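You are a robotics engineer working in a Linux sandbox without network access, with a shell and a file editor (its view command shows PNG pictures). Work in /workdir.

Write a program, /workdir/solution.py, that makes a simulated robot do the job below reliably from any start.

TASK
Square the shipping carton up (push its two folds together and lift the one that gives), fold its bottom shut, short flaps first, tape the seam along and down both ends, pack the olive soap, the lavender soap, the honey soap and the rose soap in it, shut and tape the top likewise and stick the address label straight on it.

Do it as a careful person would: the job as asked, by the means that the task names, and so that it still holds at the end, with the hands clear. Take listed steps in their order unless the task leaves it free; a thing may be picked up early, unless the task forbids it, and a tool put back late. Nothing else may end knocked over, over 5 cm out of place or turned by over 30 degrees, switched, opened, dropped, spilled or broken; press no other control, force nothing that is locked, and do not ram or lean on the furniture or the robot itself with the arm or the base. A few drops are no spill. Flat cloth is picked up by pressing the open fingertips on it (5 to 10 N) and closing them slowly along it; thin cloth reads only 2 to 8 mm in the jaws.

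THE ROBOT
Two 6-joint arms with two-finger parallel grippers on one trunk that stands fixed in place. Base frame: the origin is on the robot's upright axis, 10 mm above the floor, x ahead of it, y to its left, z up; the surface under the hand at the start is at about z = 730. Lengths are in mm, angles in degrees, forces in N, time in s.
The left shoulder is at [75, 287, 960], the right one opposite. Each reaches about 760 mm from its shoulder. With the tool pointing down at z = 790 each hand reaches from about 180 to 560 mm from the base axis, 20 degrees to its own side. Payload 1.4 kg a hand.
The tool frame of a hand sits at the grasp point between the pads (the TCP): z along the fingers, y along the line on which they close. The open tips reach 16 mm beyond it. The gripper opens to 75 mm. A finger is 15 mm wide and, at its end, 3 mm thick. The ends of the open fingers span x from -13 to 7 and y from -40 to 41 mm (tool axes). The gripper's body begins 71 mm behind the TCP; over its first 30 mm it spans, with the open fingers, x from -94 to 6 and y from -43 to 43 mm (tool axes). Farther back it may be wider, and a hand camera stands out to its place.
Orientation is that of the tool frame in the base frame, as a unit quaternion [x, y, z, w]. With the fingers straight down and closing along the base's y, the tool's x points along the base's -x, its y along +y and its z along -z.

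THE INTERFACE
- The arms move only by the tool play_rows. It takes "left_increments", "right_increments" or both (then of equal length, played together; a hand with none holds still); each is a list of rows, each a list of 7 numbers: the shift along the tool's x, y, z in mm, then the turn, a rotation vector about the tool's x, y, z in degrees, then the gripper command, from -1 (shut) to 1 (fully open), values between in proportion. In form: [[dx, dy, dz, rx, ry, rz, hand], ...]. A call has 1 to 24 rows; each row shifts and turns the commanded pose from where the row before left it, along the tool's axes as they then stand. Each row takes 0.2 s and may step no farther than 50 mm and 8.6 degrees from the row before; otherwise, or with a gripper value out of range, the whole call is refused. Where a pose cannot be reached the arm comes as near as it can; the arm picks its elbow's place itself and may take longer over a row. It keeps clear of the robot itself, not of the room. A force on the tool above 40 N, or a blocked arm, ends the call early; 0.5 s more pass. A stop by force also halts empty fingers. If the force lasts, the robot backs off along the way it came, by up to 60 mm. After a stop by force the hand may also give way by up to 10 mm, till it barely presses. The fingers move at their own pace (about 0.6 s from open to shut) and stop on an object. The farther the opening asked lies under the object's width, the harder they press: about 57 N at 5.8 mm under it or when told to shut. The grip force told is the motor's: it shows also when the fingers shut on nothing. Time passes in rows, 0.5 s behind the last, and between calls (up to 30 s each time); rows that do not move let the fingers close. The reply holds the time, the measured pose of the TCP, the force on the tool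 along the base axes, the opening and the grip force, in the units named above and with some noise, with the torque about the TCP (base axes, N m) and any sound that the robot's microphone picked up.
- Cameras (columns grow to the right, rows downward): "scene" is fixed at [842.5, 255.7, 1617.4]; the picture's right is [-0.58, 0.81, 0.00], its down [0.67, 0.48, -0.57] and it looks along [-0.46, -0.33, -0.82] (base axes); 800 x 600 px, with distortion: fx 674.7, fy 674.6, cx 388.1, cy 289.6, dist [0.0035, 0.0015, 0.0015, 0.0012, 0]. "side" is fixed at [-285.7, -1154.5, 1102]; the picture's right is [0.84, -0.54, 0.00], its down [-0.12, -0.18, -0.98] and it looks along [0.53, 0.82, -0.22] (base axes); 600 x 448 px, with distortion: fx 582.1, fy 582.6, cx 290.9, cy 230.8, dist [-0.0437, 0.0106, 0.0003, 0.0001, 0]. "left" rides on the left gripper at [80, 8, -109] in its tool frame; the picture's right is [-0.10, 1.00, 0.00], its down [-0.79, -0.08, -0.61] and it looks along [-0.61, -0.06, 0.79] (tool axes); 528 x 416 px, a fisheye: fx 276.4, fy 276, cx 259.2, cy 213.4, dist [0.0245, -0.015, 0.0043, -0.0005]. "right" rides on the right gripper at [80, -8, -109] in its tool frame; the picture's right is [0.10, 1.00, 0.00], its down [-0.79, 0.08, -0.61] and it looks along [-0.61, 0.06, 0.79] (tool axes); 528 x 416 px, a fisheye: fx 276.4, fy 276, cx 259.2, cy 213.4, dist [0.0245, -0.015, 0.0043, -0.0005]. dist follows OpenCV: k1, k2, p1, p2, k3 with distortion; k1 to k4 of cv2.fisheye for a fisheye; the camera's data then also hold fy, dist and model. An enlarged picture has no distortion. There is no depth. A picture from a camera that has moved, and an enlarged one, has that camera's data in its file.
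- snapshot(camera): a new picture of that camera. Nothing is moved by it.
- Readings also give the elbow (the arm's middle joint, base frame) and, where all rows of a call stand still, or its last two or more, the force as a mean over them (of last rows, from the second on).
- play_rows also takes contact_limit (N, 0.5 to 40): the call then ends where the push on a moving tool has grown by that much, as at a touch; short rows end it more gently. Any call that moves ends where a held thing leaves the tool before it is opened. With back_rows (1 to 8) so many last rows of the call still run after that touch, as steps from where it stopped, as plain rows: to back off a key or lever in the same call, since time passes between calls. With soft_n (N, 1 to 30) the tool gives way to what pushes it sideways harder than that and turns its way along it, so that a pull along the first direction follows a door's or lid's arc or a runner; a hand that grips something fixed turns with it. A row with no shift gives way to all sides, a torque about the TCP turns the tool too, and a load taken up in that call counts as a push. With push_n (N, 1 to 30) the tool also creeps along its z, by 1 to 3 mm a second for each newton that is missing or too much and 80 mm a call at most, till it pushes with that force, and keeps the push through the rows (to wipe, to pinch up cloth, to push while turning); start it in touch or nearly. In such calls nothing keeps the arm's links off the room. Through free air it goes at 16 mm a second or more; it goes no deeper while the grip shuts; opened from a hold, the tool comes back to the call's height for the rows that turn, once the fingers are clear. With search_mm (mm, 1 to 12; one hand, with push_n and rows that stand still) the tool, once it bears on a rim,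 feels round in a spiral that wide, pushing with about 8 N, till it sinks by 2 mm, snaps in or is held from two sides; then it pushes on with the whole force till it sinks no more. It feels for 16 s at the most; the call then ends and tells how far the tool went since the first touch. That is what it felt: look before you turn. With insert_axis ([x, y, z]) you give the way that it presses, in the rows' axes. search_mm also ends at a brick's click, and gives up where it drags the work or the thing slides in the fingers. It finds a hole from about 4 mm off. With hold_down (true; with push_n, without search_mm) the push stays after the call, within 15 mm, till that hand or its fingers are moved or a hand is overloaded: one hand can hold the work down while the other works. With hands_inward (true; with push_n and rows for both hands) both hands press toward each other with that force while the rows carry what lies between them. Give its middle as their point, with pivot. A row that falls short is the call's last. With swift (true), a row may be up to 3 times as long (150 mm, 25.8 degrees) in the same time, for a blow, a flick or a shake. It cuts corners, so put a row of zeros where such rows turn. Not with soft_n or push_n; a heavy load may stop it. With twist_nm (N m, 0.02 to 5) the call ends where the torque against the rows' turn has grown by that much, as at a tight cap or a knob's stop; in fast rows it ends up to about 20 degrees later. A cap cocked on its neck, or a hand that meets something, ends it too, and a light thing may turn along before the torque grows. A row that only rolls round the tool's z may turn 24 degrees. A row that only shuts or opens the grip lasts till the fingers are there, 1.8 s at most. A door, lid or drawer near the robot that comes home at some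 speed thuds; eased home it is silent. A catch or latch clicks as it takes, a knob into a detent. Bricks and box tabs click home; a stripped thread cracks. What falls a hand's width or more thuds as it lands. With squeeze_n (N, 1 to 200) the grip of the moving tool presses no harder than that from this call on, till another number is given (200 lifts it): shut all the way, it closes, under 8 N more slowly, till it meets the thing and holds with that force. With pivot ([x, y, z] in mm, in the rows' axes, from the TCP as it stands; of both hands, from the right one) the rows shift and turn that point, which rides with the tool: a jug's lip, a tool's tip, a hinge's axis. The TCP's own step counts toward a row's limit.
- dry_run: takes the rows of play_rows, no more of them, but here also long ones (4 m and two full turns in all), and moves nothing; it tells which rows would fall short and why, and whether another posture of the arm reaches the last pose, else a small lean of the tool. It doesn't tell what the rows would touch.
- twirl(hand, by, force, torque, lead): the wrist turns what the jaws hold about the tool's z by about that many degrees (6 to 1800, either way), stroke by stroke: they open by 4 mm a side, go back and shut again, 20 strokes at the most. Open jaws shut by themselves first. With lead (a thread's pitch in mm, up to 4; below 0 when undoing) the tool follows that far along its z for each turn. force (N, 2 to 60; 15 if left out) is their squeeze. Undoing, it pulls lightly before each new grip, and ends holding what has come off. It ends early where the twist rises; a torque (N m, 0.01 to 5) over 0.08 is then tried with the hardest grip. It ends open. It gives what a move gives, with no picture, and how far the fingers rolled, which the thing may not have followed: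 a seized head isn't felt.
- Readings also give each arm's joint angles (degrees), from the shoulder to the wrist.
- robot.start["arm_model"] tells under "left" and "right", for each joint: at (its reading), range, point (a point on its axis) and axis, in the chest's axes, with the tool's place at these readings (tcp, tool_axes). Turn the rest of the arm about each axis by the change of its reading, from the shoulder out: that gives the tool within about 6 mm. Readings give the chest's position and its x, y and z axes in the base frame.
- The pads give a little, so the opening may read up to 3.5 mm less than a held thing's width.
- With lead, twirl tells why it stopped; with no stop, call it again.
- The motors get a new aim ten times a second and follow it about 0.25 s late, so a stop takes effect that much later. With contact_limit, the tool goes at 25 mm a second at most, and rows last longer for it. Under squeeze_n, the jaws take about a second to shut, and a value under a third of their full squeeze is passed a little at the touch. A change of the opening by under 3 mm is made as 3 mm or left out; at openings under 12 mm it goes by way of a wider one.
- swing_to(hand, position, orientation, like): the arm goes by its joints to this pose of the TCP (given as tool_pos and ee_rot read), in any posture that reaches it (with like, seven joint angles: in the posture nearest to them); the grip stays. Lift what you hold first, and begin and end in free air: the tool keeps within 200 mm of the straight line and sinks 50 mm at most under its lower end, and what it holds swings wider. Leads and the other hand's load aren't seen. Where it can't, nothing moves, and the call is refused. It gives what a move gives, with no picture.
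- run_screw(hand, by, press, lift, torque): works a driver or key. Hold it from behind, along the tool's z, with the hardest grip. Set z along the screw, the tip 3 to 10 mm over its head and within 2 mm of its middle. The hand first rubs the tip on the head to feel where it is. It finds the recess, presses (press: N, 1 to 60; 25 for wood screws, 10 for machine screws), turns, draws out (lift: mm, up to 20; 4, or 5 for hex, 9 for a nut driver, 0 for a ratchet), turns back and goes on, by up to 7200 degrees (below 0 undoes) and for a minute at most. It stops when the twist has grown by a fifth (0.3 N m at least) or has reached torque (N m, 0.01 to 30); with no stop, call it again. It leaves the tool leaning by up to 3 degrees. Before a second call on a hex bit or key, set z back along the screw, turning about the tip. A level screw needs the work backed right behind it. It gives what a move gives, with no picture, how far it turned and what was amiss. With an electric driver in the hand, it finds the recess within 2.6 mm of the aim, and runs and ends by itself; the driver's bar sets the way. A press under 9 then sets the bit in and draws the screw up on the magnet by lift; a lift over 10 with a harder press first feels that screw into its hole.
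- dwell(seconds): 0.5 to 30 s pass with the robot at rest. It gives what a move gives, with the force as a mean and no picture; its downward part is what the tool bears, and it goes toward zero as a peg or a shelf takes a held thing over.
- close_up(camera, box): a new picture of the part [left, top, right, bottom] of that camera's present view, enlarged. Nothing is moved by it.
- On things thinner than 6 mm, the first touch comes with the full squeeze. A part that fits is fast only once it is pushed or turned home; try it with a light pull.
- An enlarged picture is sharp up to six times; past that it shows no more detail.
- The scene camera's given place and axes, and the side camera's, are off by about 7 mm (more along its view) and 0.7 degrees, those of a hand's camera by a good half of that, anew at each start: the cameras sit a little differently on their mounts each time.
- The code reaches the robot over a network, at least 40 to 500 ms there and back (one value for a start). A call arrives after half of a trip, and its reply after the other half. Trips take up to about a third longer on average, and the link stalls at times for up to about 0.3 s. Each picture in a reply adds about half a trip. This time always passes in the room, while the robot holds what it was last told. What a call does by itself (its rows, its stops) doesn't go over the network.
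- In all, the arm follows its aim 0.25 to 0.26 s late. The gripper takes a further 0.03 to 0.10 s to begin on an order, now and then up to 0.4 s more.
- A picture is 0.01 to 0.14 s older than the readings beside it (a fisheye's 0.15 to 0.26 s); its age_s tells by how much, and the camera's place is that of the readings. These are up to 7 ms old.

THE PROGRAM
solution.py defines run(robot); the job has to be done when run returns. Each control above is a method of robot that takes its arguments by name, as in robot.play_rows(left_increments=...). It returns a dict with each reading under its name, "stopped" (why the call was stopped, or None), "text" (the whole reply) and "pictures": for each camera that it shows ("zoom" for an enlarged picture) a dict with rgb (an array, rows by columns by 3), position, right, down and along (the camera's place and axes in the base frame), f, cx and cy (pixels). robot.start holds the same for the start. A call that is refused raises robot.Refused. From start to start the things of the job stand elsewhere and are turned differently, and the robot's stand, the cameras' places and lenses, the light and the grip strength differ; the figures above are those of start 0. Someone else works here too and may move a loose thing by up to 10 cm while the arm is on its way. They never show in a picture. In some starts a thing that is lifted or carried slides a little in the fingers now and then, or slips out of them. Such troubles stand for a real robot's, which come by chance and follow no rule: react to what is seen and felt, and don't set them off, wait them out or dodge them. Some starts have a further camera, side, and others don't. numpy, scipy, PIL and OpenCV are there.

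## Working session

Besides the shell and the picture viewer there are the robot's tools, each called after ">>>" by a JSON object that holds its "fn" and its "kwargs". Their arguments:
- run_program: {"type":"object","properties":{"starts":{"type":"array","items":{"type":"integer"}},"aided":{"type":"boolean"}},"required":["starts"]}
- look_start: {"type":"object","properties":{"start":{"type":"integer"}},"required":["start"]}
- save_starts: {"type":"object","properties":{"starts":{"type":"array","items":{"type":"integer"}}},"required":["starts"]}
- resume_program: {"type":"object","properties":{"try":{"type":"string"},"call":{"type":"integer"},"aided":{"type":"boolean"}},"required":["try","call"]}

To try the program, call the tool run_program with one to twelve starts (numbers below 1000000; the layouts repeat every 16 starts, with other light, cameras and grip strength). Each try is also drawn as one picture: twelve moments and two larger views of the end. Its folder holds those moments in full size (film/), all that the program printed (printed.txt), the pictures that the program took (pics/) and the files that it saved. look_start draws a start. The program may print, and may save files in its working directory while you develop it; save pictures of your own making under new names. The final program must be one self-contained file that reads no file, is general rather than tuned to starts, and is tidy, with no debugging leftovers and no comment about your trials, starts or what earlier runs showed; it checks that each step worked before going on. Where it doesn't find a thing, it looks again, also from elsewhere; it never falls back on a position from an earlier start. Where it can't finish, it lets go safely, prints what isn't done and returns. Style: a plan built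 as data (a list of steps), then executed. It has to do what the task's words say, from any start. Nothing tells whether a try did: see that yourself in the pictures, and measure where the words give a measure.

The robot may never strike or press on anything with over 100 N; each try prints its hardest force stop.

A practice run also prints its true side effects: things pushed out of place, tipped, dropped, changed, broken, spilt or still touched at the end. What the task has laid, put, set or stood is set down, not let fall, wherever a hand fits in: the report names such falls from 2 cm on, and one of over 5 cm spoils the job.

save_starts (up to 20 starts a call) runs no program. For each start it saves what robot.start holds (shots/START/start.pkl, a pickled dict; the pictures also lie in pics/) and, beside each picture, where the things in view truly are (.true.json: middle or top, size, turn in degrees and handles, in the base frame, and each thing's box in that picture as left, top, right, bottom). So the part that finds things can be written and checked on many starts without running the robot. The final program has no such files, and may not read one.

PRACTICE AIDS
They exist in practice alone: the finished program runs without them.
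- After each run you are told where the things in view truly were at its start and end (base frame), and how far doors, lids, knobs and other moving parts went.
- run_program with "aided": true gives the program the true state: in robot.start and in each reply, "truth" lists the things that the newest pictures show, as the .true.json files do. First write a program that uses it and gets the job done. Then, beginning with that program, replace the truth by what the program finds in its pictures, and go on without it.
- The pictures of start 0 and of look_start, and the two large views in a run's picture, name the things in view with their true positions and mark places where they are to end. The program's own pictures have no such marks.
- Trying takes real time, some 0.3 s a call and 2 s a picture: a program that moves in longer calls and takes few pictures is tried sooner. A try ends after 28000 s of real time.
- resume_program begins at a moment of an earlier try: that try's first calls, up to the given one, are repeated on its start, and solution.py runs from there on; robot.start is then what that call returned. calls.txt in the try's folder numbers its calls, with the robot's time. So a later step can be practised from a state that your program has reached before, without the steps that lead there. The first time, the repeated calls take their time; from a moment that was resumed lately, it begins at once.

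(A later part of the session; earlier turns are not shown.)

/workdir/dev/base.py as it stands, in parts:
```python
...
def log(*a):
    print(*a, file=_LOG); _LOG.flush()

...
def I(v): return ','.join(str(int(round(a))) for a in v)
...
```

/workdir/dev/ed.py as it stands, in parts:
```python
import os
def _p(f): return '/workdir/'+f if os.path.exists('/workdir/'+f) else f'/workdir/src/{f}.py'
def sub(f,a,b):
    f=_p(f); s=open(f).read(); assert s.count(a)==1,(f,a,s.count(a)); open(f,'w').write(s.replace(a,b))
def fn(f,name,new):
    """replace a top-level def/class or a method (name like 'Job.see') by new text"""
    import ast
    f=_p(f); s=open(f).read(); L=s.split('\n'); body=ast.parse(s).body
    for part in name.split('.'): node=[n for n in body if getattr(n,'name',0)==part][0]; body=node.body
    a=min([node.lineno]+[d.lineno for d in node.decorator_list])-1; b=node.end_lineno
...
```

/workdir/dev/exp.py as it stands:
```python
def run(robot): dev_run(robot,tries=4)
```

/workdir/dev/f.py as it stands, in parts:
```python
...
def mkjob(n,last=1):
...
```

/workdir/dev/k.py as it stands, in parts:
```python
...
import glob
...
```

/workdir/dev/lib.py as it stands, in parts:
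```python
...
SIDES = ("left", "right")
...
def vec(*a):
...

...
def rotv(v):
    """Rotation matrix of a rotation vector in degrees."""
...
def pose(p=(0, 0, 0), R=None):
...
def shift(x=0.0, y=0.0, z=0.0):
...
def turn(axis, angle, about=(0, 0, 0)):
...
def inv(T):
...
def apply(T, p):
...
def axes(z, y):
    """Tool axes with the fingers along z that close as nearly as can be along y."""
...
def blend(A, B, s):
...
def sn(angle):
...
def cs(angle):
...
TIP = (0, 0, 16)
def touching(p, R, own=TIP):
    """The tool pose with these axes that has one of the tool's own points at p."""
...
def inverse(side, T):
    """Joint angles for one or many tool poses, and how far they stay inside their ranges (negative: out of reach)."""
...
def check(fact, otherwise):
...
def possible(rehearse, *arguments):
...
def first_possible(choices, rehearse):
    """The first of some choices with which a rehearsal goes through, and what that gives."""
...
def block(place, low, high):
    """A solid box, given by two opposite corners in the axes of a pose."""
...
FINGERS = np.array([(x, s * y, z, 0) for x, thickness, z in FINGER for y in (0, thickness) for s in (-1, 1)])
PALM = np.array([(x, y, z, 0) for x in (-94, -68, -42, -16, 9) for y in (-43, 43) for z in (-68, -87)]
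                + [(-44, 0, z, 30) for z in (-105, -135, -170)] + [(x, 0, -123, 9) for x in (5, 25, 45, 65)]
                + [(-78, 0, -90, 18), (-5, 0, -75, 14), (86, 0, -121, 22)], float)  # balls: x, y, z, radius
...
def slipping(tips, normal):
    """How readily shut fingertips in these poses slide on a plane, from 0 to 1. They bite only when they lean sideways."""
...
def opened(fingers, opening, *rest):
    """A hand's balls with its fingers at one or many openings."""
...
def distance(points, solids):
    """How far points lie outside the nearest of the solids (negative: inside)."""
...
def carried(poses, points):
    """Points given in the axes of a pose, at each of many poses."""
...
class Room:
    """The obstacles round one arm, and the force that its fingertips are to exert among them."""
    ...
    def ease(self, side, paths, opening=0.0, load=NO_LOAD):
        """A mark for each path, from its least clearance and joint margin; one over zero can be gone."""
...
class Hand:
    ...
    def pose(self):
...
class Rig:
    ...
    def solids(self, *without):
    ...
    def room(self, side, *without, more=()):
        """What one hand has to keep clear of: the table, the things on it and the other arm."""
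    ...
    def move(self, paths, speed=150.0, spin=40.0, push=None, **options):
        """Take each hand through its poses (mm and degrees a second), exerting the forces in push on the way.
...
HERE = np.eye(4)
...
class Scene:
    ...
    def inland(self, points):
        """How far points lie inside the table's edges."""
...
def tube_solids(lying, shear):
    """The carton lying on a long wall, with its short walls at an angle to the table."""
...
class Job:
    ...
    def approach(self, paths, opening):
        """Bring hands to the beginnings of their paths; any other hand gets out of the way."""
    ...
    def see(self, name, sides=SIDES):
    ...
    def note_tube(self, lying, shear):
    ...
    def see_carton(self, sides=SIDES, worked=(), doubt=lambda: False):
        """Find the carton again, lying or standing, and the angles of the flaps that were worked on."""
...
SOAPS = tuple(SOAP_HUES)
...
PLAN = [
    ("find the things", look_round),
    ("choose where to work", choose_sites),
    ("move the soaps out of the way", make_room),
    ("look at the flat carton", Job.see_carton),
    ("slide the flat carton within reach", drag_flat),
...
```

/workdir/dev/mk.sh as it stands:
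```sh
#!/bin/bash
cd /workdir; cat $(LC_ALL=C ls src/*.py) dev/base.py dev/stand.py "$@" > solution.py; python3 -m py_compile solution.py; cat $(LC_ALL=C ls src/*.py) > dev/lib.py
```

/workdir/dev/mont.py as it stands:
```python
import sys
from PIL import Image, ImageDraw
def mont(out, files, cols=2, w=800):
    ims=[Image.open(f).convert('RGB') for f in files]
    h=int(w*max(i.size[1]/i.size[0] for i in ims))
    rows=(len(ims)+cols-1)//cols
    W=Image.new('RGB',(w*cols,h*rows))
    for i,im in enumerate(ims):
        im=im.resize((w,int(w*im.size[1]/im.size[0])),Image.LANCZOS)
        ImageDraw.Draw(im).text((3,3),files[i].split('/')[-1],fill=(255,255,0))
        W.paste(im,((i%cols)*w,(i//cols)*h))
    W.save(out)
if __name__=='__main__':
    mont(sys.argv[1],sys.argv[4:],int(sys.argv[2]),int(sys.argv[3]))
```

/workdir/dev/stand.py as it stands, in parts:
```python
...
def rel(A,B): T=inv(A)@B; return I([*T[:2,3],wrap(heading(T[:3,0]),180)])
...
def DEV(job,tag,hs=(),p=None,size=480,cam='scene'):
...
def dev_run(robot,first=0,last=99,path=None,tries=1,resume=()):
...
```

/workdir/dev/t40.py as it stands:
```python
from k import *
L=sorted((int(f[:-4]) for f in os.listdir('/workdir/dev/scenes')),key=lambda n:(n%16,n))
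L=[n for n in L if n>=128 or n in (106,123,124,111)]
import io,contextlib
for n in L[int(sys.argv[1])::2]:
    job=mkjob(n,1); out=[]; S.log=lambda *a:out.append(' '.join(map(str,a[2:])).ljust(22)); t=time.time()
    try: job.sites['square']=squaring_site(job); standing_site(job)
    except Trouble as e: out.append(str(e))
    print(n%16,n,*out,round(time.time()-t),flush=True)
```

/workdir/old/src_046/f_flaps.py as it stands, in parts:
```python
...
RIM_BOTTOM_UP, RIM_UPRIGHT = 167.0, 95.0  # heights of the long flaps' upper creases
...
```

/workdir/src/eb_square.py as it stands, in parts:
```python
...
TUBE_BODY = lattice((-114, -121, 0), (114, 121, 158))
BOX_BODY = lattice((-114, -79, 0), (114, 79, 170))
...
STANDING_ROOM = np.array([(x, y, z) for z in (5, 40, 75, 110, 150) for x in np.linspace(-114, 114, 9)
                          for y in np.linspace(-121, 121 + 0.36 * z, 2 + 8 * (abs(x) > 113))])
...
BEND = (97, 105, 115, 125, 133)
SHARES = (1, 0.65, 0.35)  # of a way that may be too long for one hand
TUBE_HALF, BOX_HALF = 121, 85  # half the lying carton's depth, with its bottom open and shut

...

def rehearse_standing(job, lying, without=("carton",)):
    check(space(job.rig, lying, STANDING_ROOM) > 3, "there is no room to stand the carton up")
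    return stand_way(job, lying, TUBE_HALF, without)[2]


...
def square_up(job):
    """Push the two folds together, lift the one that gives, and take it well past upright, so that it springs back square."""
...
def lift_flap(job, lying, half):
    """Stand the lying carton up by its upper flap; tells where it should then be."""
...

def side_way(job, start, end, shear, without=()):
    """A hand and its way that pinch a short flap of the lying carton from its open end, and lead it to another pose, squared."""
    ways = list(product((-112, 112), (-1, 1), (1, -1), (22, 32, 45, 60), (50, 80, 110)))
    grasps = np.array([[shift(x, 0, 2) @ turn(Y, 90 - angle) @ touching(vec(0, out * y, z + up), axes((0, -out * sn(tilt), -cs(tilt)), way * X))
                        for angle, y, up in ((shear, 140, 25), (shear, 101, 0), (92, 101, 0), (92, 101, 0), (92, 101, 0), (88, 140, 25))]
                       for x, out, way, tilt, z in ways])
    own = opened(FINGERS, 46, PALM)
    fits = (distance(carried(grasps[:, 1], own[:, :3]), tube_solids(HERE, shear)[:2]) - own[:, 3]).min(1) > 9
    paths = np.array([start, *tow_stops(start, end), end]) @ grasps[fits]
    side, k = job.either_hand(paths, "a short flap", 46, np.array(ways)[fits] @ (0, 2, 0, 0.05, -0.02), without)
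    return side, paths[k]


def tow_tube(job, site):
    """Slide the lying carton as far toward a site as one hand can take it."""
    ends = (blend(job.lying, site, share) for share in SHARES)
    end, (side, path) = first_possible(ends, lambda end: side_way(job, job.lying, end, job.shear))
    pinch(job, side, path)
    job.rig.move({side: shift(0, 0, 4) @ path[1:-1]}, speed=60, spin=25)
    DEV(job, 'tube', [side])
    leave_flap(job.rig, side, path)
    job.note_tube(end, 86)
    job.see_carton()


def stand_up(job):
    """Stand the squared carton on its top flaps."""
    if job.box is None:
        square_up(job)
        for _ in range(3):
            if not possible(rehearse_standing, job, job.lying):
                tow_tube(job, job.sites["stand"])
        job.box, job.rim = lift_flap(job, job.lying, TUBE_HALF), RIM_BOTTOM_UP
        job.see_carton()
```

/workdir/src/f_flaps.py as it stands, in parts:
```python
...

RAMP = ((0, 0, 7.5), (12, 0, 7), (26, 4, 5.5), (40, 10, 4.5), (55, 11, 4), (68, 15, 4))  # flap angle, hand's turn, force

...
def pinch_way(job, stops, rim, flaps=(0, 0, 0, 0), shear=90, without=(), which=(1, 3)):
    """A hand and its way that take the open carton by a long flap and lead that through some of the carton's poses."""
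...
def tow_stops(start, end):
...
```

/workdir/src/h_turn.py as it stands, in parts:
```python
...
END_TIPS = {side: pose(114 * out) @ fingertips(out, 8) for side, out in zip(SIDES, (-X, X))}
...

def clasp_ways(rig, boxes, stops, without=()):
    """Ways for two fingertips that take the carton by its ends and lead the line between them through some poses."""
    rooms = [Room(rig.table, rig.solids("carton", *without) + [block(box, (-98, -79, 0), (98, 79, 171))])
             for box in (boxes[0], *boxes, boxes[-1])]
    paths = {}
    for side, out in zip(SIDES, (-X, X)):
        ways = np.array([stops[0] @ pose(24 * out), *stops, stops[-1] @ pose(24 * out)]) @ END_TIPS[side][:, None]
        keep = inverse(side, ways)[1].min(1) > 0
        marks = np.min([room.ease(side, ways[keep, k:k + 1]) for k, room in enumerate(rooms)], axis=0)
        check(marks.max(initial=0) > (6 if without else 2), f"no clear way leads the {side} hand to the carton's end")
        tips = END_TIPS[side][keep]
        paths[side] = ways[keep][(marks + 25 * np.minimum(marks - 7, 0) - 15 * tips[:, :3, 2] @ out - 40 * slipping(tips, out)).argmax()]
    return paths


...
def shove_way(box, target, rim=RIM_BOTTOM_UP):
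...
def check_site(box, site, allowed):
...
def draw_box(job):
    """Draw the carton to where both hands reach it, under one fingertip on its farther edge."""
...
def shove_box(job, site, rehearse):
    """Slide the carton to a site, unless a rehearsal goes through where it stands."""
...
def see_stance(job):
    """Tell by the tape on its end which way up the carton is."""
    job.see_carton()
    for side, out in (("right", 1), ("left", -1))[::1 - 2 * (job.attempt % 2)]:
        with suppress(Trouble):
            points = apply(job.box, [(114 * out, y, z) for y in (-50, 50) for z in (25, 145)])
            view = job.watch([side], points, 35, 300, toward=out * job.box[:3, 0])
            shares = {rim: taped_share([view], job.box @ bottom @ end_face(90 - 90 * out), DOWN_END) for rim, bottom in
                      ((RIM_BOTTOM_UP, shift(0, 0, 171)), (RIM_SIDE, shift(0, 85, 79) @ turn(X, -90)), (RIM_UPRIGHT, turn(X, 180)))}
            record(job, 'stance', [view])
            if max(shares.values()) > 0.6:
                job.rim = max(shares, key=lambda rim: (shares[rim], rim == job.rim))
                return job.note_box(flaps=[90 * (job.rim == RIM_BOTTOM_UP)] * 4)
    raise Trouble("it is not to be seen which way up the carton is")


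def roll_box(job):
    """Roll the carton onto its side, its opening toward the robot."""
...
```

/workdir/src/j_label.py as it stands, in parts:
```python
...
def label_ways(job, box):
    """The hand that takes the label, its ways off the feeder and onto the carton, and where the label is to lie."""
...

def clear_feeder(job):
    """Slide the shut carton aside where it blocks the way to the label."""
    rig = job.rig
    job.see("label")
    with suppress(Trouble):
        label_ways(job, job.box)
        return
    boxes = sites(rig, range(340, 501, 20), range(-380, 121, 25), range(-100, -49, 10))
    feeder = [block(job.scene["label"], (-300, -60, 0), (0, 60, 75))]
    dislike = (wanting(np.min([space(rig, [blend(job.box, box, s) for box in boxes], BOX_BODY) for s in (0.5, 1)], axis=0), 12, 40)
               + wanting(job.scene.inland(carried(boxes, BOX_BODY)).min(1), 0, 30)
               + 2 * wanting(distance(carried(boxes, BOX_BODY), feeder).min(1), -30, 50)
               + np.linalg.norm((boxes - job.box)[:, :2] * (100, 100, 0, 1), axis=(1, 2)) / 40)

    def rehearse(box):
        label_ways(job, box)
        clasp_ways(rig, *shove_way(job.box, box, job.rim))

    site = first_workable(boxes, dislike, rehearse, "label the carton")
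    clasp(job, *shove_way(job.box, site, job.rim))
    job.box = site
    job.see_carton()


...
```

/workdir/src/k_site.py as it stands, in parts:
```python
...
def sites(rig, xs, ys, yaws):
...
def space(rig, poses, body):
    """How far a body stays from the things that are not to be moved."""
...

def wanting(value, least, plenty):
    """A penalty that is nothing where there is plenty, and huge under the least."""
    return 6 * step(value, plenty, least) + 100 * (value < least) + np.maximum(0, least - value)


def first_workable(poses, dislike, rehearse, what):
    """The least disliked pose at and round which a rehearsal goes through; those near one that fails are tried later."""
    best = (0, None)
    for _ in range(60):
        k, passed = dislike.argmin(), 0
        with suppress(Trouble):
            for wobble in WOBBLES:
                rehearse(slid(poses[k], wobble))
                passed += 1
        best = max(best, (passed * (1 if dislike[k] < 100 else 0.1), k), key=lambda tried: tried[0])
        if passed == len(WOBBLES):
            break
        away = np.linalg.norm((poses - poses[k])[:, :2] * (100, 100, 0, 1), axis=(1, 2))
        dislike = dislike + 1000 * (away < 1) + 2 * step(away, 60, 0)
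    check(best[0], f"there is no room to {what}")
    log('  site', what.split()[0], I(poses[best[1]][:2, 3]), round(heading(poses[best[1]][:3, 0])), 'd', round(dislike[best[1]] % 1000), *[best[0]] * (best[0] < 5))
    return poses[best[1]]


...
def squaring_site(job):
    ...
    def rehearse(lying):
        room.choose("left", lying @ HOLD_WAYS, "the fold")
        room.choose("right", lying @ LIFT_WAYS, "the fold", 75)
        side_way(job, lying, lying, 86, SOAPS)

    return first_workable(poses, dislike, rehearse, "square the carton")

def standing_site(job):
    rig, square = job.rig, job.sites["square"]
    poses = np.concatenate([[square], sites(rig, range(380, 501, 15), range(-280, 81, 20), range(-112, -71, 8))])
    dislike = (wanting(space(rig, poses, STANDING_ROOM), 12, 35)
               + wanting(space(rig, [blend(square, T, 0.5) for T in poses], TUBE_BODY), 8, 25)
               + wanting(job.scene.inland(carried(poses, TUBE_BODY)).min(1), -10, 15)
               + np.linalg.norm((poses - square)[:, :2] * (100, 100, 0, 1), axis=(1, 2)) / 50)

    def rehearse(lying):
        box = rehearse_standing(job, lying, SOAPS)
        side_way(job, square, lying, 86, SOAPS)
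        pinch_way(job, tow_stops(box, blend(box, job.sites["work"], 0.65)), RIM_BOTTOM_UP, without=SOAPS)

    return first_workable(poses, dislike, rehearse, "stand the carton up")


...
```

```bash
cd /workdir/dev; cat > t47.py <<'E'
from k import *
job=mkjob(128,1); rig=job.rig; room=Room(rig.table,rig.solids('carton',*SOAPS))
ways = list(product((-112, 112), (-1, 1), (1, -1), (15,22, 32, 45, 60,75), (30,50, 80, 110)))
G=np.array([[shift(x, 0, 2) @ touching(vec(0, out * y, z + up), axes((0, -out * sn(tilt), -cs(tilt)), way * X)) for y,up in ((140,25),(101,0))] for x, out, way, tilt, z in ways])
own = opened(FINGERS, 46, PALM); fit=(distance(carried(G[:, 1], own[:, :3]), tube_solids(HERE, 90)[:2]) - own[:, 3]).min(1); ok=fit>7; W=np.array(ways)[ok]; G=G[ok]
print([I(w) for w in W if w[0]>0 and w[1]<0])
for s in [(410,-160,-72),(410,-180,-88),(410,-180,-104),(380,-100,-64),(440,-100,-96),(410,-80,-72),(395,-200,-72),(425,-280,-112),(395,-140,-72)]:
    T=pose((*s[:2],rig.table),rotv(Z*s[2])); o=[]
    for side in SIDES:
        m=room.ease(side,T@G,46); mm=inverse(side,T@G)[1].min(1); o+=[side[0],round(m.max()),I(W[m.argmax()]),'/',round(mm.max()),I(W[mm.argmax()]),'|']
    print(s,*o)
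E
python3 t47.py
```

```text
['112,-1,1,22,50', '112,-1,1,32,30', '112,-1,1,32,50', '112,-1,1,32,80', '112,-1,1,45,30', '112,-1,1,45,50', '112,-1,1,45,80', '112,-1,1,45,110', '112,-1,1,60,30', '112,-1,1,60,50', '112,-1,1,60,80', '112,-1,1,60,110', '112,-1,1,75,30', '112,-1,1,75,50', '112,-1,1,75,80', '112,-1,1,75,110', '112,-1,-1,60,50', '112,-1,-1,75,30', '112,-1,-1,75,50', '112,-1,-1,75,80']
(410, -160, -72) l -13 -112,-1,1,75,30 / 35 -112,-1,1,32,30 | r -4 -112,-1,-1,75,80 / 5 -112,-1,-1,60,50 |
(410, -180, -88) l -25 -112,-1,1,45,110 / 28 -112,-1,-1,60,50 | r -8 -112,-1,1,45,30 / 23 -112,-1,-1,60,50 |
(410, -180, -104) l -2 112,-1,1,45,30 / 40 -112,-1,-1,60,50 | r 1 -112,-1,1,45,110 / 28 -112,-1,-1,60,50 |
(380, -100, -64) l 0 -112,-1,1,60,80 / 32 -112,-1,1,22,50 | r -11 112,-1,-1,60,50 / 8 -112,-1,-1,60,50 |
(440, -100, -96) l -4 112,-1,1,60,30 / 32 -112,-1,-1,60,50 | r 8 -112,-1,1,45,110 / 30 -112,-1,-1,60,50 |
(410, -80, -72) l -24 -112,-1,-1,75,30 / 38 -112,-1,1,45,30 | r -12 112,-1,-1,60,50 / 23 -112,-1,-1,60,50 |
(395, -200, -72) l -2 -112,-1,1,60,30 / 20 -112,-1,1,22,50 | r 0 112,-1,-1,60,50 / 0 112,-1,-1,60,50 |
(425, -280, -112) l 9 -112,-1,-1,75,80 / 48 -112,-1,-1,60,50 | r 10 -112,-1,-1,75,80 / 30 -112,-1,-1,60,50 |
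(395, -140, -72) l -7 -112,-1,1,75,30 / 37 -112,-1,1,32,30 | r -8 -112,-1,-1,75,50 / 9 -112,-1,-1,60,50 |
```

```bash
cd /workdir; python3 - <<'E'
import sys; sys.path.insert(0,'dev')
from ed import *
fn('src/eb_square.py','side_way','''def swerve(far, angle):
    return turn(Z, angle / 2) @ shift(far) @ turn(Z, angle / 2)


NUDGES = list(product(range(-105, 106, 21), (*range(-130, -9, 12), *range(10, 131, 12))))  # where on a short wall, how far
NUDGED = np.array([[swerve(s * far, -s * far * place / 200) for s in (0, 0.5, 1)] for place, far in NUDGES])


def nudge_way(rig, lying, site, without=()):
    """The hand, its path and the lying carton's new pose, for the push that brings it nearest to a site.

    The push is low on a short wall: a higher one, or a clasp, would fold the carton flat again."""
    def way(k):
        (place, far), stops = NUDGES[k], lying @ NUDGED[k]
        return SIDES[far < 0], end_way(rig, SIDES[far < 0], stops, stops @ shift(0, place, 30), without, TUBE_HALF), stops[-1]

    left = remoteness(lying @ NUDGED[:, -1], site) + 4 * wanting(space(rig, lying @ NUDGED[:, 1:], TUBE_BODY).min(1), 4, 20)
    return first_possible(np.argsort(left)[:25], way)[1]
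''')
fn('src/eb_square.py','tow_tube','''def nudge_tube(job, site):
    side, path, end = nudge_way(job.rig, job.lying, site)
    log('  nudge', side[0], rel(job.lying, end), 'at', I(apply(inv(job.lying) @ path[1], TIP)), 'for', rel(job.lying, site))
    job.approach({side: path}, 0)
    job.rig.move({side: path[1:]}, speed=45)
    DEV(job, 'nudged', [side])
    job.note_tube(end, job.shear)
    job.see_carton()
''')
fn('src/eb_square.py','stand_up','''def stand_up(job):
    """Stand the squared carton on its top flaps."""
    if job.box is None:
        square_up(job)
        for _ in range(4):
            if not possible(rehearse_standing, job, job.lying):
                nudge_tube(job, job.sites["stand"])
        check(job.shear > 70, "the carton does not stay square")
        job.box, job.rim = lift_flap(job, job.lying, TUBE_HALF), RIM_BOTTOM_UP
        job.see_carton()
''')
sub('src/eb_square.py','''SHARES = (1, 0.65, 0.35)  # of a way that may be too long for one hand
''','')
sub('src/f_flaps.py','''RAMP = ((0, 0, 7.5)''','''SHARES = (1, 0.65, 0.35)  # of a way that may be too long to go at once
RAMP = ((0, 0, 7.5)''')
fn('src/h_turn.py','clasp_ways','''def end_way(rig, side, boxes, stops, without=(), half=79):
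    """The way for a fingertip that comes to one of the carton's ends, goes with it and leaves it; stops are abreast of it."""
    rooms = [Room(rig.table, rig.solids("carton", *without) + [block(box, (-98, -half, 0), (98, half, 171))])
             for box in (boxes[0], *boxes, boxes[-1])]
    out = -X if side == "left" else X
    ways = np.array([stops[0] @ pose(24 * out), *stops, stops[-1] @ pose(24 * out)]) @ END_TIPS[side][:, None]
    keep = inverse(side, ways)[1].min(1) > 0
    marks = np.min([room.ease(side, ways[keep, k:k + 1]) for k, room in enumerate(rooms)], axis=0)
    check(marks.max(initial=0) > (6 if without else 2), f"no clear way leads the {side} hand to the carton's end")
    tips = END_TIPS[side][keep]
    return ways[keep][(marks + 25 * np.minimum(marks - 7, 0) - 15 * tips[:, :3, 2] @ out - 40 * slipping(tips, out)).argmax()]


def clasp_ways(rig, boxes, stops, without=()):
    """Ways for two fingertips that take the carton by its ends and lead the line between them through some poses."""
    return {side: end_way(rig, side, boxes, stops, without) for side in SIDES}
''')
sub('src/k_site.py','''        side_way(job, lying, lying, 86, SOAPS)
''','')
fn('src/k_site.py','standing_site','''def standing_site(job):
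    rig, square = job.rig, job.sites["square"]
    poses = np.array([square @ swerve(far, angle) for far in range(-120, 121, 15) for angle in range(-48, 17, 4)])
    dislike = (wanting(space(rig, poses, STANDING_ROOM), 12, 35)
               + wanting(space(rig, [blend(square, T, 0.5) for T in poses], TUBE_BODY), 8, 25)
               + wanting(job.scene.inland(carried(poses, TUBE_BODY)).min(1), -20, 15) + remoteness(poses, square) / 40)

    def rehearse(lying):
        box = rehearse_standing(job, lying, SOAPS)
        pinch_way(job, tow_stops(box, blend(box, job.sites["work"], 0.65)), RIM_BOTTOM_UP, without=SOAPS)

    return first_workable(poses, dislike, rehearse, "stand the carton up")
''')
sub('src/k_site.py','''def wanting(value''','''def remoteness(poses, place):
    """How far some poses are from one on the table, a turn counting as it would at the carton's corner."""
    return np.linalg.norm((poses - place)[:, :2] * (100, 100, 0, 1), axis=(1, 2))


def wanting(value''')
sub('src/k_site.py','np.linalg.norm((poses - poses[k])[:, :2] * (100, 100, 0, 1), axis=(1, 2))','remoteness(poses, poses[k])')
sub('src/j_label.py','''
               + np.linalg.norm((boxes - job.box)[:, :2] * (100, 100, 0, 1), axis=(1, 2)) / 40)''',''' + remoteness(boxes, job.box) / 40)''')
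sub('src/j_label.py','''    with suppress(Trouble):
        label_ways(job, job.box)
        return
''','''    if possible(label_ways, job, job.box):
        return
''')
fn('src/j_label.py','clear_feeder','''def clear_feeder(job):
    """Slide the shut carton aside where it blocks the way to the label."""
    rig = job.rig
    job.see("label")
    if possible(label_ways, job, job.box):
        return
    boxes = sites(rig, range(340, 501, 20), range(-380, 121, 25), range(-100, -49, 10))
    feeder = [block(job.scene["label"], (-300, -60, 0), (0, 60, 75))]
    dislike = (wanting(np.min([space(rig, [blend(job.box, box, s) for box in boxes], BOX_BODY) for s in (0.5, 1)], axis=0), 12, 40)
               + wanting(job.scene.inland(carried(boxes, BOX_BODY)).min(1), 0, 30)
               + 2 * wanting(distance(carried(boxes, BOX_BODY), feeder).min(1), -30, 50) + remoteness(boxes, job.box) / 40)

    def rehearse(box):
        label_ways(job, box)
        clasp_ways(rig, *shove_way(job.sites["work"], box, job.rim))

    shove_box(job, first_workable(boxes, dislike, rehearse, "label the carton"), lambda: label_ways(job, job.box))
''')
s=open('dev/t40.py').read()
s=s.replace("job.sites['square']=squaring_site(job); standing_site(job)","job.sites['work']=pose((440,-180,job.rig.table),rotv(Z*-52)); T=job.sites['square']=squaring_site(job); G=standing_site(job); push(T,G)")
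s=s.replace("import io,contextlib","""def push(T,G):
    for _ in range(4):
        if possible(rehearse_standing,job,T,SOAPS): return
        side,path,E=nudge_way(job.rig,T,G,SOAPS); out.append(side[0]+str(round(apply(inv(T)@path[1],TIP)[1]))+':'+P3(E)); T=E
    out.append('NO')""")
open('dev/t40.py','w').write(s)
E
dev/mk.sh dev/exp.py; cd dev; python3 t40.py 0 > /tmp/a & python3 t40.py 1 > /tmp/b; wait; sort -n /tmp/a /tmp/b
```

```text
0 128 410,-160 -72 d 9       410,-175 -108 d 2      l84:417,-206,-91 r-105:423,-172,-109 5
1 129 425,-140 -88 d 0       416,-230 -104 d 7      5
2 130 440,-100 -80 d 1       440,-100 -84 d 2       5
3 131 395,-200 -72 d 11      395,-200 -108 d 2      l105:400,-246,-96 r-42:409,-201,-106 5
4 132 380,-100 -64 d 11      398,-173 -88 d 2       5
5 133 425,-260 -88 d 6       443,-363 -72 d 9       l-21:439,-365,-77 4
6 134 425,-140 -88 d 0       424,-170 -96 d 1       5
7 135 410,-80 -72 d 6        410,-80 -88 d 1        r-105:405,-58,-84 5
8 136 410,-160 -72 d 9       463,-268 -56 d 4       l-21:458,-268,-60 4
9 137 455,0 -104 d 2         461,29 -100 d 1        5
10 106 410,-160 -72 d 5       463,-268 -56 d 3       l-21:458,-268,-60 5
11 123 425,-100 -80 d 999     423,-160 -104 d 6      5
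12 124 485,-80 -88 d 999      485,-80 -88 d 2        4
13 141 395,-140 -72 d 15      406,-244 -96 d 25 1    l42:408,-245,-94 r-42:409,-235,-96 l0:407,-245,-96 r0:409,-235,-96 NO 5
14 142 485,-40 -80 d 11       485,-40 -76 d 2        4
15 111 410,-100 -80 d 13      402,-220 -108 d 9      l42:405,-218,-105 4
```

```bash
cd /workdir; python3 - <<'E'
import sys; sys.path.insert(0,'dev')
from ed import *
fn('src/eb_square.py','nudge_way','''def nudge_way(rig, lying, site, without=()):
    """The hand, its path and the lying carton's new pose, for the first of one or two pushes that bring it to a site.

    They are low on a short wall: a higher push, or a clasp, would fold the carton flat again."""
    def way(k):
        (place, far), stops = NUDGES[k], lying @ NUDGED[k]
        return SIDES[far < 0], end_way(rig, SIDES[far < 0], stops, stops @ shift(0, place, 30), without, TUBE_HALF), stops[-1]

    ends, effort = lying @ NUDGED[:, -1], np.abs(NUDGES) @ (0.03, 0.1)
    left = vec(*(min(remoteness(end[None], site)[0], 8 + (remoteness(end @ NUDGED[:, -1], site) + effort).min()) for end in ends))
    cramped = wanting(space(rig, lying @ NUDGED[:, 1:], TUBE_BODY).min(1), 4, 20)
    return first_possible(np.argsort(left + effort + 3 * cramped)[:25], way)[1]
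''')
sub('src/k_site.py','''    poses = np.array([square @ swerve(far, angle) for far in range(-120, 121, 15) for angle in range(-48, 17, 4)])
''','''    moves = np.array(list(product(range(-150, 151, 15), range(-48, 17, 4), range(-30, 31, 15))))
    poses = np.array([square @ swerve(far, angle) @ shift(0, aside) for far, angle, aside in moves])
''')
sub('src/k_site.py','''+ remoteness(poses, square) / 40)''','''+ np.abs(moves) @ (0.03, 0.05, 0.3))''')
E
dev/mk.sh dev/exp.py; cd dev;  sed -i 's/^L=\[n for n in L if n>=128.*/L=[n for n in L if n%16 in (0,3,4,5,7,8,10,13,15) and n>=96 or n%16==13]/' t40.py; python3 t40.py 0 > /tmp/a & python3 t40.py 1 > /tmp/b; wait; sort -n /tmp/a /tmp/b
```

```text
0 112 410,-140 -72 d 10      412,-200 -104 d 3      r84:407,-131,-68 l105:410,-140,-73 r105:407,-131,-68 l105:410,-140,-73 NO 6
0 128 410,-160 -72 d 9       410,-160 -120 d 2      l84:417,-206,-91 r-105:427,-161,-115 6
0 96 410,-140 -72 d 10      412,-200 -104 d 3      r84:407,-131,-68 l105:410,-140,-73 r105:407,-131,-68 l105:410,-140,-73 NO 6
3 115 410,-260 -104 d 9      410,-260 -104 d 0      5
3 131 395,-200 -72 d 11      428,-267 -56 d 4       l-42:425,-263,-57 5
3 99 395,-200 -72 d 11      428,-267 -56 d 4       l-42:425,-263,-57 5
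4 116 395,-100 -64 d 12      395,-100 -84 d 1       l105:403,-121,-76 r-84:399,-99,-85 5
4 132 380,-100 -64 d 11      380,-100 -104 d 2      5
5 101 402,-279 -92 d 5       415,-399 -76 d 5       l-21:411,-397,-79 5
5 117 425,-260 -88 d 6       446,-409 -76 d 8       l0:426,-294,-88 l-21:443,-411,-76 5
5 133 425,-260 -88 d 6       441,-409 -80 d 6       l-21:432,-330,-81 l0:445,-411,-81 5
7 103 410,-80 -72 d 7        410,-80 -88 d 1        r-63:404,-59,-79 5
7 119 410,-60 -72 d 7        413,-75 -88 d 1        5
7 135 410,-80 -72 d 6        410,-80 -88 d 1        r-63:404,-59,-79 5
8 104 410,-160 -72 d 8       469,-281 -56 d 6       l-21:465,-278,-58 5
8 136 410,-160 -72 d 9       469,-281 -56 d 5       l-21:465,-278,-58 5
10 106 410,-160 -72 d 5       412,-190 -100 d 2      r-63:407,-150,-75 l105:409,-196,-99 5
13 109 395,-140 -72 d 15      442,-270 -56 d 13      l-21:450,-258,-58 5
13 125 395,-140 -72 d 15      415,-216 -56 d 12      l-42:425,-203,-57 l0:430,-212,-57 r0:425,-203,-57 l0:430,-212,-57 NO 6
13 13 395,-140 -72 d 15      415,-216 -56 d 12      l-42:425,-203,-57 l0:430,-212,-57 r0:425,-203,-57 l0:430,-212,-57 NO 6
13 141 395,-140 -72 d 15      442,-270 -56 d 13      l-21:450,-258,-58 5
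13 61 395,-140 -72 d 15      415,-216 -56 d 12      l-42:425,-203,-57 l0:430,-212,-57 r0:425,-203,-57 l0:430,-212,-57 NO 6
13 77 395,-140 -72 d 15      415,-216 -56 d 12      l-42:425,-203,-57 l0:430,-212,-57 r0:425,-203,-57 l0:430,-212,-57 NO 6
15 111 410,-100 -80 d 13      393,-219 -116 d 12     r84:408,-90,-76 l63:410,-100,-79 r63:408,-90,-76 l63:410,-100,-79 NO 6
```

```bash
cd /workdir; python3 - <<'E'
import sys; sys.path.insert(0,'dev')
from ed import *
fn('src/eb_square.py','nudge_way','''def nudge_way(rig, lying, site, without=()):
    """The hand, its path and the lying carton's new pose, for the push that brings it nearest to a site.

    The push is low on a short wall: a higher one, or a clasp, would fold the carton flat again."""
    def way(k):
        (place, far), stops = NUDGES[k], lying @ NUDGED[k]
        return SIDES[far < 0], end_way(rig, SIDES[far < 0], stops, stops @ shift(0, place, 30), without, TUBE_HALF), stops[-1]

    cramped = wanting(space(rig, lying @ NUDGED[:, 1:], TUBE_BODY).min(1), 4, 20)
    return first_possible(np.argsort(remoteness(lying @ NUDGED[:, -1], site) + 3 * cramped)[:25], way)[1]
''')
fn('src/k_site.py','standing_site','''def standing_site(job):
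    rig, square = job.rig, job.sites["square"]
    poses = np.array([square @ swerve(far, angle) for far in range(-150, 151, 15) for angle in range(-48, 17, 4)])
    dislike = (wanting(space(rig, poses, STANDING_ROOM), 12, 35)
               + wanting(space(rig, [blend(square, T, 0.5) for T in poses], TUBE_BODY), 8, 25)
               + wanting(job.scene.inland(carried(poses, TUBE_BODY)).min(1), -20, 15) + remoteness(poses, square) / 40)

    def rehearse(lying):
        box = rehearse_standing(job, lying, SOAPS)
        pinch_way(job, tow_stops(box, blend(box, job.sites["work"], 0.65)), RIM_BOTTOM_UP, without=SOAPS)
        pushed = nudge_way(rig, nudge_way(rig, square, lying, SOAPS)[2], lying, SOAPS)[2]
        check_site(pushed, lying, 35)

    return first_workable(poses, dislike, rehearse, "stand the carton up")
''')
E
dev/mk.sh dev/exp.py; cd dev; python3 t40.py 0 > /tmp/a & python3 t40.py 1 > /tmp/b; wait; sort -n /tmp/a /tmp/b
```

```text
0 112 410,-140 -72 d 10      407,-185 -116 d 3      l84:416,-198,-96 8
0 128 410,-160 -72 d 9       410,-175 -108 d 2      l84:417,-206,-91 r-105:423,-172,-109 8
0 96 410,-140 -72 d 10      407,-185 -116 d 3      l84:416,-198,-96 8
3 115 410,-260 -104 d 9      410,-260 -104 d 0      6
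3 131 395,-200 -72 d 11      395,-200 -108 d 2      l105:400,-246,-96 r-42:409,-201,-106 7
3 99 395,-200 -72 d 11      395,-200 -108 d 2      l105:400,-246,-96 r-42:409,-201,-106 7
4 116 395,-100 -64 d 12      391,-85 -88 d 2        r-105:387,-79,-76 7
4 132 380,-100 -64 d 11      398,-173 -88 d 2       9
5 101 402,-279 -92 d 5       412,-369 -76 d 2       l-42:412,-361,-74 7
5 117 425,-260 -88 d 6       446,-409 -76 d 7       l-21:445,-388,-74 8
5 133 425,-260 -88 d 6       441,-409 -80 d 4       l-21:445,-388,-74 6
7 103 410,-80 -72 d 7        409,-65 -100 d 2       r-105:405,-46,-90 7
7 119 410,-60 -72 d 7        416,-89 -84 d 1        7
7 135 410,-80 -72 d 6        410,-80 -88 d 1        r-105:405,-58,-84 7
8 104 410,-160 -72 d 8       469,-281 -56 d 4       l-21:465,-278,-58 7
8 136 410,-160 -72 d 9       469,-281 -56 d 4       l-21:465,-278,-58 7
10 106 410,-160 -72 d 5       463,-268 -56 d 3       l-21:458,-268,-60 7
13 109 395,-140 -72 d 15      451,-279 -64 d 20 4    l-21:450,-258,-58 9
13 125 395,-140 -72 d 15      456,-277 -60 d 14      l-21:450,-258,-58 9
13 13 395,-140 -72 d 15      451,-279 -64 d 11      l-21:450,-258,-58 7
13 141 395,-140 -72 d 15      451,-279 -64 d 20 4    l-21:450,-258,-58 11
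13 61 395,-140 -72 d 15      456,-277 -60 d 15      l-21:450,-258,-58 9
13 77 395,-140 -72 d 15      456,-277 -60 d 14      l-21:450,-258,-58 9
15 111 410,-100 -80 d 13      389,-218 -120 d 12     l42:402,-230,-107 9
```

```bash
cd /workdir; python3 - <<'E'
import sys; sys.path.insert(0,'dev')
from ed import *
sub('src/eb_square.py','''def rehearse_standing(job, lying, without=("carton",)):
    check(space(job.rig, lying, STANDING_ROOM) > 3,''','''def rehearse_standing(job, lying, without, least=3):
    check(space(job.rig, lying, STANDING_ROOM) > least,''')
sub('src/eb_square.py','''        for _ in range(4):
            if not possible(rehearse_standing, job, job.lying):
                nudge_tube(job, job.sites["stand"])
''','''        for least in (12, 12, 8, 3):
            if possible(rehearse_standing, job, job.lying, ["carton"], least):
                break
            nudge_tube(job, job.sites["stand"])
''')
E
cat dev/exp_ramp.py; sed -n '/^def dev_run/,$p' dev/base.py dev/stand.py | head -50
```

```text
def run(robot): dev_run(robot,last=11,tries=1,resume=[('080_start121',10),('080_start124',10),('078_start104',10)])
def dev_run(robot,first=0,last=99,path=None,tries=1,resume=()):
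    if robot.start['time_s']>1:
        def miss(p): d=pickle.load(open(f'/workdir/runs/{p[0]}/s{p[1]}.pkl','rb')); return sum(np.linalg.norm(d['hands'][h]['read'][:3,3]-robot.start[h+'_tool_pos']) for h in SIDES)
        path,first=min(resume,key=miss)
    global TRIES; TRIES=tries
    job=JOB[0]=load_job(robot,f'{path}/s{first}') if path else Job(Spy(robot))
    for k,(what,do,*args) in list(enumerate(PLAN))[first:last]:
        if k>first: keep_job(job,f's{k}')
        log(f'#{k} [{job.rig.robot.n}] {job.rig.reply["time_s"]:.0f}s',what)
        if not carry_out(job,what,do,*args): log('GAVE UP'); return
    if k+1==len(PLAN): let_go(job); DEV(job,'done',(),None,400)
    keep_job(job,f's{k+1}'); log(f'#{k+1} [{job.rig.robot.n}] end')
def DEV_MISHAP(job,e):
    log(f'TROUBLE [{job.rig.robot.n}]',str(e)[:110] if isinstance(e,Trouble) else traceback.format_exc()[-900:],'@'+'>'.join(f'{x.name}' for x in traceback.extract_tb(e.__traceback__)[1:-1])); DEV(job,'fail')
def log_lift(job,lift,angle):
    if OFFLINE or angle>35: return
    r=job.rig; L=inv(job.lying); p=apply(L@r['right'].pose,(0,39*np.sign(lift[0][:3,1]@job.lying[:3,0]),16))
    log('   lift',angle,'r',I(p),'F',I(L[:3,:3]@r['right'].force),'l',I(apply(L@r['left'].pose,TIP)),'felt',round(apply(L@lift[2],(0,39*np.sign(lift[0][:3,1]@job.lying[:3,0]),16))[2],1))
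    if os.environ.get('LIFTPIC') and angle in(2,12,35): DEV(job,'lift',(),apply(job.lying,(200,0,30)),300)
```

```bash
cd /workdir; cat > dev/exp_n.py <<'E'
def _su(job):
    job.sites['stand']=standing_site(job); stand_up(job)
PLAN[6]=(PLAN[6][0],_su)
def _roll(job):
    draw_box(job); job.see_carton(); roll_box(job)
PLAN[13]=(PLAN[13][0],_roll)
def run(robot): dev_run(robot,last=8 if robot.start['time_s']<500 else 14,tries=1,resume=[('085_start128',6),('085_start141',6),('085_start131',6),('085_start135',6),('085_start137',13)])
E
dev/mk.sh dev/exp_n.py
```

```text
(no output)
```

>>> {"fn": "resume_program", "kwargs": {"try": "085_start128", "call": 126, "aided": true}}

```text
start 128: the program ran to its end; ended at 265 s after 20 calls; force stops 0; side effects: none; picture: runs/086_start128/film.png
truly, at the start (base frame, mm): shipping carton middle [339.0, -184.0, 741.0], turned -44.0 degrees; olive soap middle [295.0, 46.0, 755.0], turned -157.0 degrees; shipping carton inside top [312.0, -213.0, 817.0], turned -44.0 degrees; lavender soap middle [471.0, 208.0, 755.0], turned -164.0 degrees; honey soap middle [444.0, 40.0, 755.0], turned -55.0 degrees; rose soap middle [320.0, 248.0, 755.0], turned 90.0 degrees; address label middle [560.0, 27.0, 814.0], turned -119.0 degrees; shipping carton left wall middle [314.0, -160.0, 747.0], turned to 2.0 degrees (shut 90.0, open 0.0); shipping carton left top flap middle [369.0, -102.0, 747.0], turned to 0.0 degrees (shut 90.0, open 0.0); shipping carton left bottom flap middle [258.0, -217.0, 747.0], turned to 0.0 degrees (shut 90.0, open 0.0); shipping carton front top flap middle [397.0, -124.0, 741.0], turned to 0.0 degrees (shut 90.0, open 0.0); shipping carton front bottom flap middle [281.0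, -245.0, 741.0], turned to 0.0 degrees (shut 90.0, open 0.0); shipping carton back wall middle [447.0, -289.0, 750.0], turned to 178.0 degrees (shut 90.0, open 0.0); shipping carton back top flap middle [505.0, -228.0, 750.0], turned to 0.0 degrees (shut 90.0, open 0.0); shipping carton back bottom flap middle [389.0, -349.0, 750.0], turned to 0.0 degrees (shut 90.0, open 0.0); label feeder middle [593.0, 9.0, 776.0], turned -119.0 degrees
truly, at the end (base frame, mm): shipping carton middle [428.0, -169.0, 741.0], turned -107.0 degrees; olive soap middle [295.0, 46.0, 755.0], turned -157.0 degrees; shipping carton inside top [390.0, -157.0, 817.0], turned -107.0 degrees; lavender soap middle [471.0, 208.0, 755.0], turned -164.0 degrees; honey soap middle [602.0, 233.0, 755.0], turned -70.0 degrees; rose soap middle [320.0, 248.0, 755.0], turned 90.0 degrees; address label middle [560.0, 27.0, 814.0], turned -119.0 degrees; shipping carton back bottom flap middle [332.0, -195.0, 885.0], turned to 0.0 degrees (shut 90.0, open 0.0); shipping carton back wall middle [412.0, -219.0, 885.0], turned to 110.5 degrees (shut 90.0, open 0.0); shipping carton right bottom flap middle [311.0, -277.0, 812.0], turned to 0.8 degrees (shut 90.0, open 0.0); shipping carton right wall middle [387.0, -301.0, 812.0], turned to 69.5 degrees (shut 90.0, open 0.0); shipping carton back top flap middle [493.0, -244.0, 885.0], turned to 0.0 degrees (shut 90.0, open 0.0); shipping carton right top flap middle [464.0, -325.0, 812.0], turned to -0.0 degrees (shut 90.0, open 0.0); shipping carton left bottom flap middle [377.0, -64.0, 814.0], turned to 0.0 degrees (shut 90.0, open 0.0); shipping carton front bottom flap middle [348.0, -144.0, 741.0], turned to 0.3 degrees (shut 90.0, open 0.0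); shipping carton left wall middle [453.0, -87.0, 814.0], turned to 69.5 degrees (shut 90.0, open 0.0)
truly, parts that move: shipping carton left wall turns from 90 (shut) to 0 (open) degrees: 2 at the start, 2 to 133.6 on the way, 69.5 at the end; shipping carton left top flap turns from 90 (shut) to 0 (open) degrees: 0 at the start, 0 to 2.8 on the way, 1.5 at the end; shipping carton left bottom flap turns from 90 (shut) to 0 (open) degrees: 0 at the start, 0 to 0 on the way, 0 at the end; shipping carton front top flap turns from 90 (shut) to 0 (open) degrees: 0 at the start, 0 to 0.1 on the way, 0.1 at the end; shipping carton front bottom flap turns from 90 (shut) to 0 (open) degrees: 0 at the start, 0 to 0.3 on the way, 0.3 at the end; shipping carton back wall turns from 90 (shut) to 0 (open) degrees: 178 at the start, 46.4 to 178 on the way, 110.5 at the end; shipping carton back top flap turns from 90 (shut) to 0 (open) degrees: 0 at the start, 0 to 0 on the way, 0 at the end; shipping carton back bottom flap turns from 90 (shut) to 0 (open) degrees: 0 at the start, 0 to 0 on the way, 0 at the end
Could not stand the carton bottom up: the carton does not stay square
```

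```bash
cd /workdir; cat runs/$(ls runs | tail -1)/log.txt | cut -c1-170
```

```text
#6 [126] 221s stand the carton bottom up
  site stand 410,-175 -108 d 2
  nudge l 57,-12,-24 at -118,84,30 for 25,-3,-34
[129] nudged |l 504,-71,780 e-2,-1,-1 0d F3,-2,-1 M4,2,1 w0.0
  [133] carton r 419,-187,-92 d -22,6,6 a 62 true [68.3] q 85/1
  nudge r -22,2,-12 at 117,-105,30 for -12,-9,-16
[137] nudged |r 285,-288,783 e2,0,0 0d F-1,2,1 M2,-6,-2 w0.0
  [142] carton r 431,-151,-107 d -16,5,-3 a 63 true [69.5] q 88/1
TROUBLE [142] the carton does not stay square @_su>stand_up
GAVE UP
```

```bash
cd /workdir; ls runs/086_start128/; python3 dev/mont.py dev/m.png 2 500 runs/086_start128/*nudged*.png
```

```text
000_scene_nudged.png
001_scene_nudged.png
002_scene_fail.png
calls.txt
film
film.png
log.txt
pics
printed.txt
rec_0133_carton.pkl
rec_0142_carton.pkl
solution.py
```

View /workdir/dev/m.png

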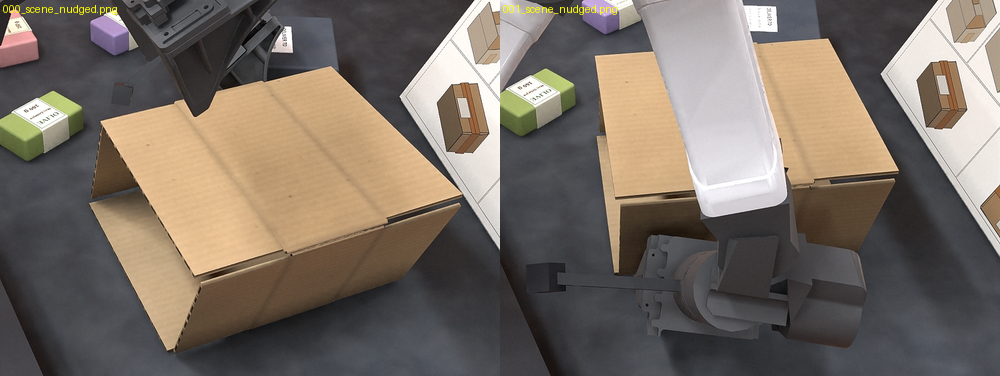

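```bash
cd /workdir; sed -i 's/stops @ shift(0, place, 30)/stops @ shift(0, place, 10)/' src/eb_square.py; dev/mk.sh dev/exp_n.py
```

```text
(no output)
```

>>> {"fn": "resume_program", "kwargs": {"try": "085_start128", "call": 126, "aided": true}}

```text
start 128: the program ran to its end; ended at 321 s after 47 calls; force stops 0; side effects: none; picture: runs/087_start128/film.png
truly, at the start (base frame, mm): shipping carton middle [339.0, -184.0, 741.0], turned -44.0 degrees; olive soap middle [295.0, 46.0, 755.0], turned -157.0 degrees; shipping carton inside top [312.0, -213.0, 817.0], turned -44.0 degrees; lavender soap middle [471.0, 208.0, 755.0], turned -164.0 degrees; honey soap middle [444.0, 40.0, 755.0], turned -55.0 degrees; rose soap middle [320.0, 248.0, 755.0], turned 90.0 degrees; address label middle [560.0, 27.0, 814.0], turned -119.0 degrees; shipping carton left wall middle [314.0, -160.0, 747.0], turned to 2.0 degrees (shut 90.0, open 0.0); shipping carton left top flap middle [369.0, -102.0, 747.0], turned to 0.0 degrees (shut 90.0, open 0.0); shipping carton left bottom flap middle [258.0, -217.0, 747.0], turned to 0.0 degrees (shut 90.0, open 0.0); shipping carton front top flap middle [397.0, -124.0, 741.0], turned to 0.0 degrees (shut 90.0, open 0.0); shipping carton front bottom flap middle [281.0, -245.0, 741.0], turned to 0.0 degrees (shut 90.0, open 0.0); shipping carton back wall middle [447.0, -289.0, 750.0], turned to 178.0 degrees (shut 90.0, open 0.0); shipping carton back top flap middle [505.0, -228.0, 750.0], turned to 0.0 degrees (shut 90.0, open 0.0); shipping carton back bottom flap middle [389.0, -349.0, 750.0], turned to 0.0 degrees (shut 90.0, open 0.0); label feeder middle [593.0, 9.0, 776.0], turned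 -119.0 degrees
truly, at the end (base frame, mm): shipping carton middle [361.0, -232.0, 860.0], turned -53.0 degrees; olive soap middle [295.0, 46.0, 755.0], turned -157.0 degrees; shipping carton inside top [422.0, -186.0, 900.0], turned -53.0 degrees; lavender soap middle [471.0, 208.0, 755.0], turned -164.0 degrees; honey soap middle [602.0, 233.0, 755.0], turned -70.0 degrees; rose soap middle [320.0, 248.0, 755.0], turned 90.0 degrees; address label middle [560.0, 27.0, 814.0], turned -119.0 degrees; shipping carton left bottom flap middle [364.0, -110.0, 940.0], turned to 0.0 degrees (shut 90.0, open 0.0); shipping carton front bottom flap middle [361.0, -232.0, 944.0], turned to 0.3 degrees (shut 90.0, open 0.0); shipping carton back bottom flap middle [500.0, -167.0, 944.0], turned to 0.5 degrees (shut 90.0, open 0.0); shipping carton left wall middle [364.0, -110.0, 860.0], turned to 77.8 degrees (shut 90.0, open 0.0); shipping carton back wall middle [500.0, -167.0, 860.0], turned to 102.2 degrees (shut 90.0, open 0.0); shipping carton right bottom flap middle [497.0, -289.0, 940.0], turned to 0.3 degrees (shut 90.0, open 0.0); red tape gun middle [347.0, -546.0, 768.0], turned 7.0 degrees; shipping carton left top flap middle [364.0, -111.0, 781.0], turned to 1.3 degrees (shut 90.0, open 0.0); shipping carton right wall middle [498.0, -289.0, 860.0], turned to 77.8 degrees (shut 90.0, open 0.0)
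truly, parts that move: shipping carton left wall turns from 90 (shut) to 0 (open) degrees: 2 at the start, 2 to 82.8 on the way, 77.8 at the end; shipping carton left top flap turns from 90 (shut) to 0 (open) degrees: 0 at the start, 0 to 1.3 on the way, 1.3 at the end; shipping carton left bottom flap turns from 90 (shut) to 0 (open) degrees: 0 at the start, 0 to 0 on the way, 0 at the end; shipping carton front top flap turns from 90 (shut) to 0 (open) degrees: 0 at the start, 0 to 1.5 on the way, 1.4 at the end; shipping carton front bottom flap turns from 90 (shut) to 0 (open) degrees: 0 at the start, -2 to 0.4 on the way, 0.3 at the end; shipping carton back wall turns from 90 (shut) to 0 (open) degrees: 178 at the start, 97.2 to 178 on the way, 102.2 at the end; shipping carton back top flap turns from 90 (shut) to 0 (open) degrees: 0 at the start, 0 to 0 on the way, 0 at the end; shipping carton back bottom flap turns from 90 (shut) to 0 (open) degrees: 0 at the start, -2.9 to 0.5 on the way, 0.5 at the end
```

```bash
cd /workdir; cat runs/$(ls runs | tail -1)/log.txt | cut -c1-170
```

```text
#6 [126] 221s stand the carton bottom up
  site stand 410,-235 -108 d 3
  nudge l 104,-20,-22 at -117,42,10 for 82,-19,-34
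[129] nudged |l 465,-112,761 e-3,-1,-1 0d F3,-3,-1 M4,2,0 w0.0
  [133] carton r 420,-257,-92 d 1,6,5 a 74 true [72.8] q 81/1
  nudge r -22,2,-9 at 117,-84,10 for -22,-11,-16
[137] nudged |r 310,-365,765 e1,1,1 0d F-1,2,1 M1,-5,-2 w0.0
  [142] carton r 421,-225,-98 d -10,-4,3 a 74 true [77.1] q 84/2
[149] pinched |r 379,-224,967 e0,1,2 1d F-2,0,0 M-2,-11,2 w2.6
  [157] carton l 355,-240,-98 d 24,7,0 a 0,0,0,0 true 0,0,0,0 sh 76/78 q 76/3
#7 [158] 294s bring the carton before the hands
[164] towed |l 327,-190,992 e-4,4,0 1d F2,-3,0 M5,16,-2 w2.6
  [172] carton l 432,-200,-53 d 1,2,-1 a 0,0,-2,0 true 0,0,0,0 sh 76/78 q 73/3
#8 [173] end
```

```bash
cd /workdir; python3 - <<'E'
import sys; sys.path.insert(0,'dev')
from ed import *
fn('src/eb_square.py','stand_up','''def stand_up(job):
    """Stand the squared carton on its top flaps."""
    if job.box is not None:
        return
    if job.shear < 76 - 8 * job.attempt:
        square_up(job)
    for least in (12, 12, 8, 3):
        if possible(rehearse_standing, job, job.lying, ["carton"], least):
            break
        nudge_tube(job, job.sites["stand"])
    check(job.shear > 68 - 8 * job.attempt, "the carton does not stay square")
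    job.box, job.rim = lift_flap(job, job.lying, TUBE_HALF), RIM_BOTTOM_UP
    job.see_carton()
''')
sub('src/eb_square.py','far * place / 200','far * place / 230')
E
dev/mk.sh dev/exp_n.py
```

```text
(no output)
```

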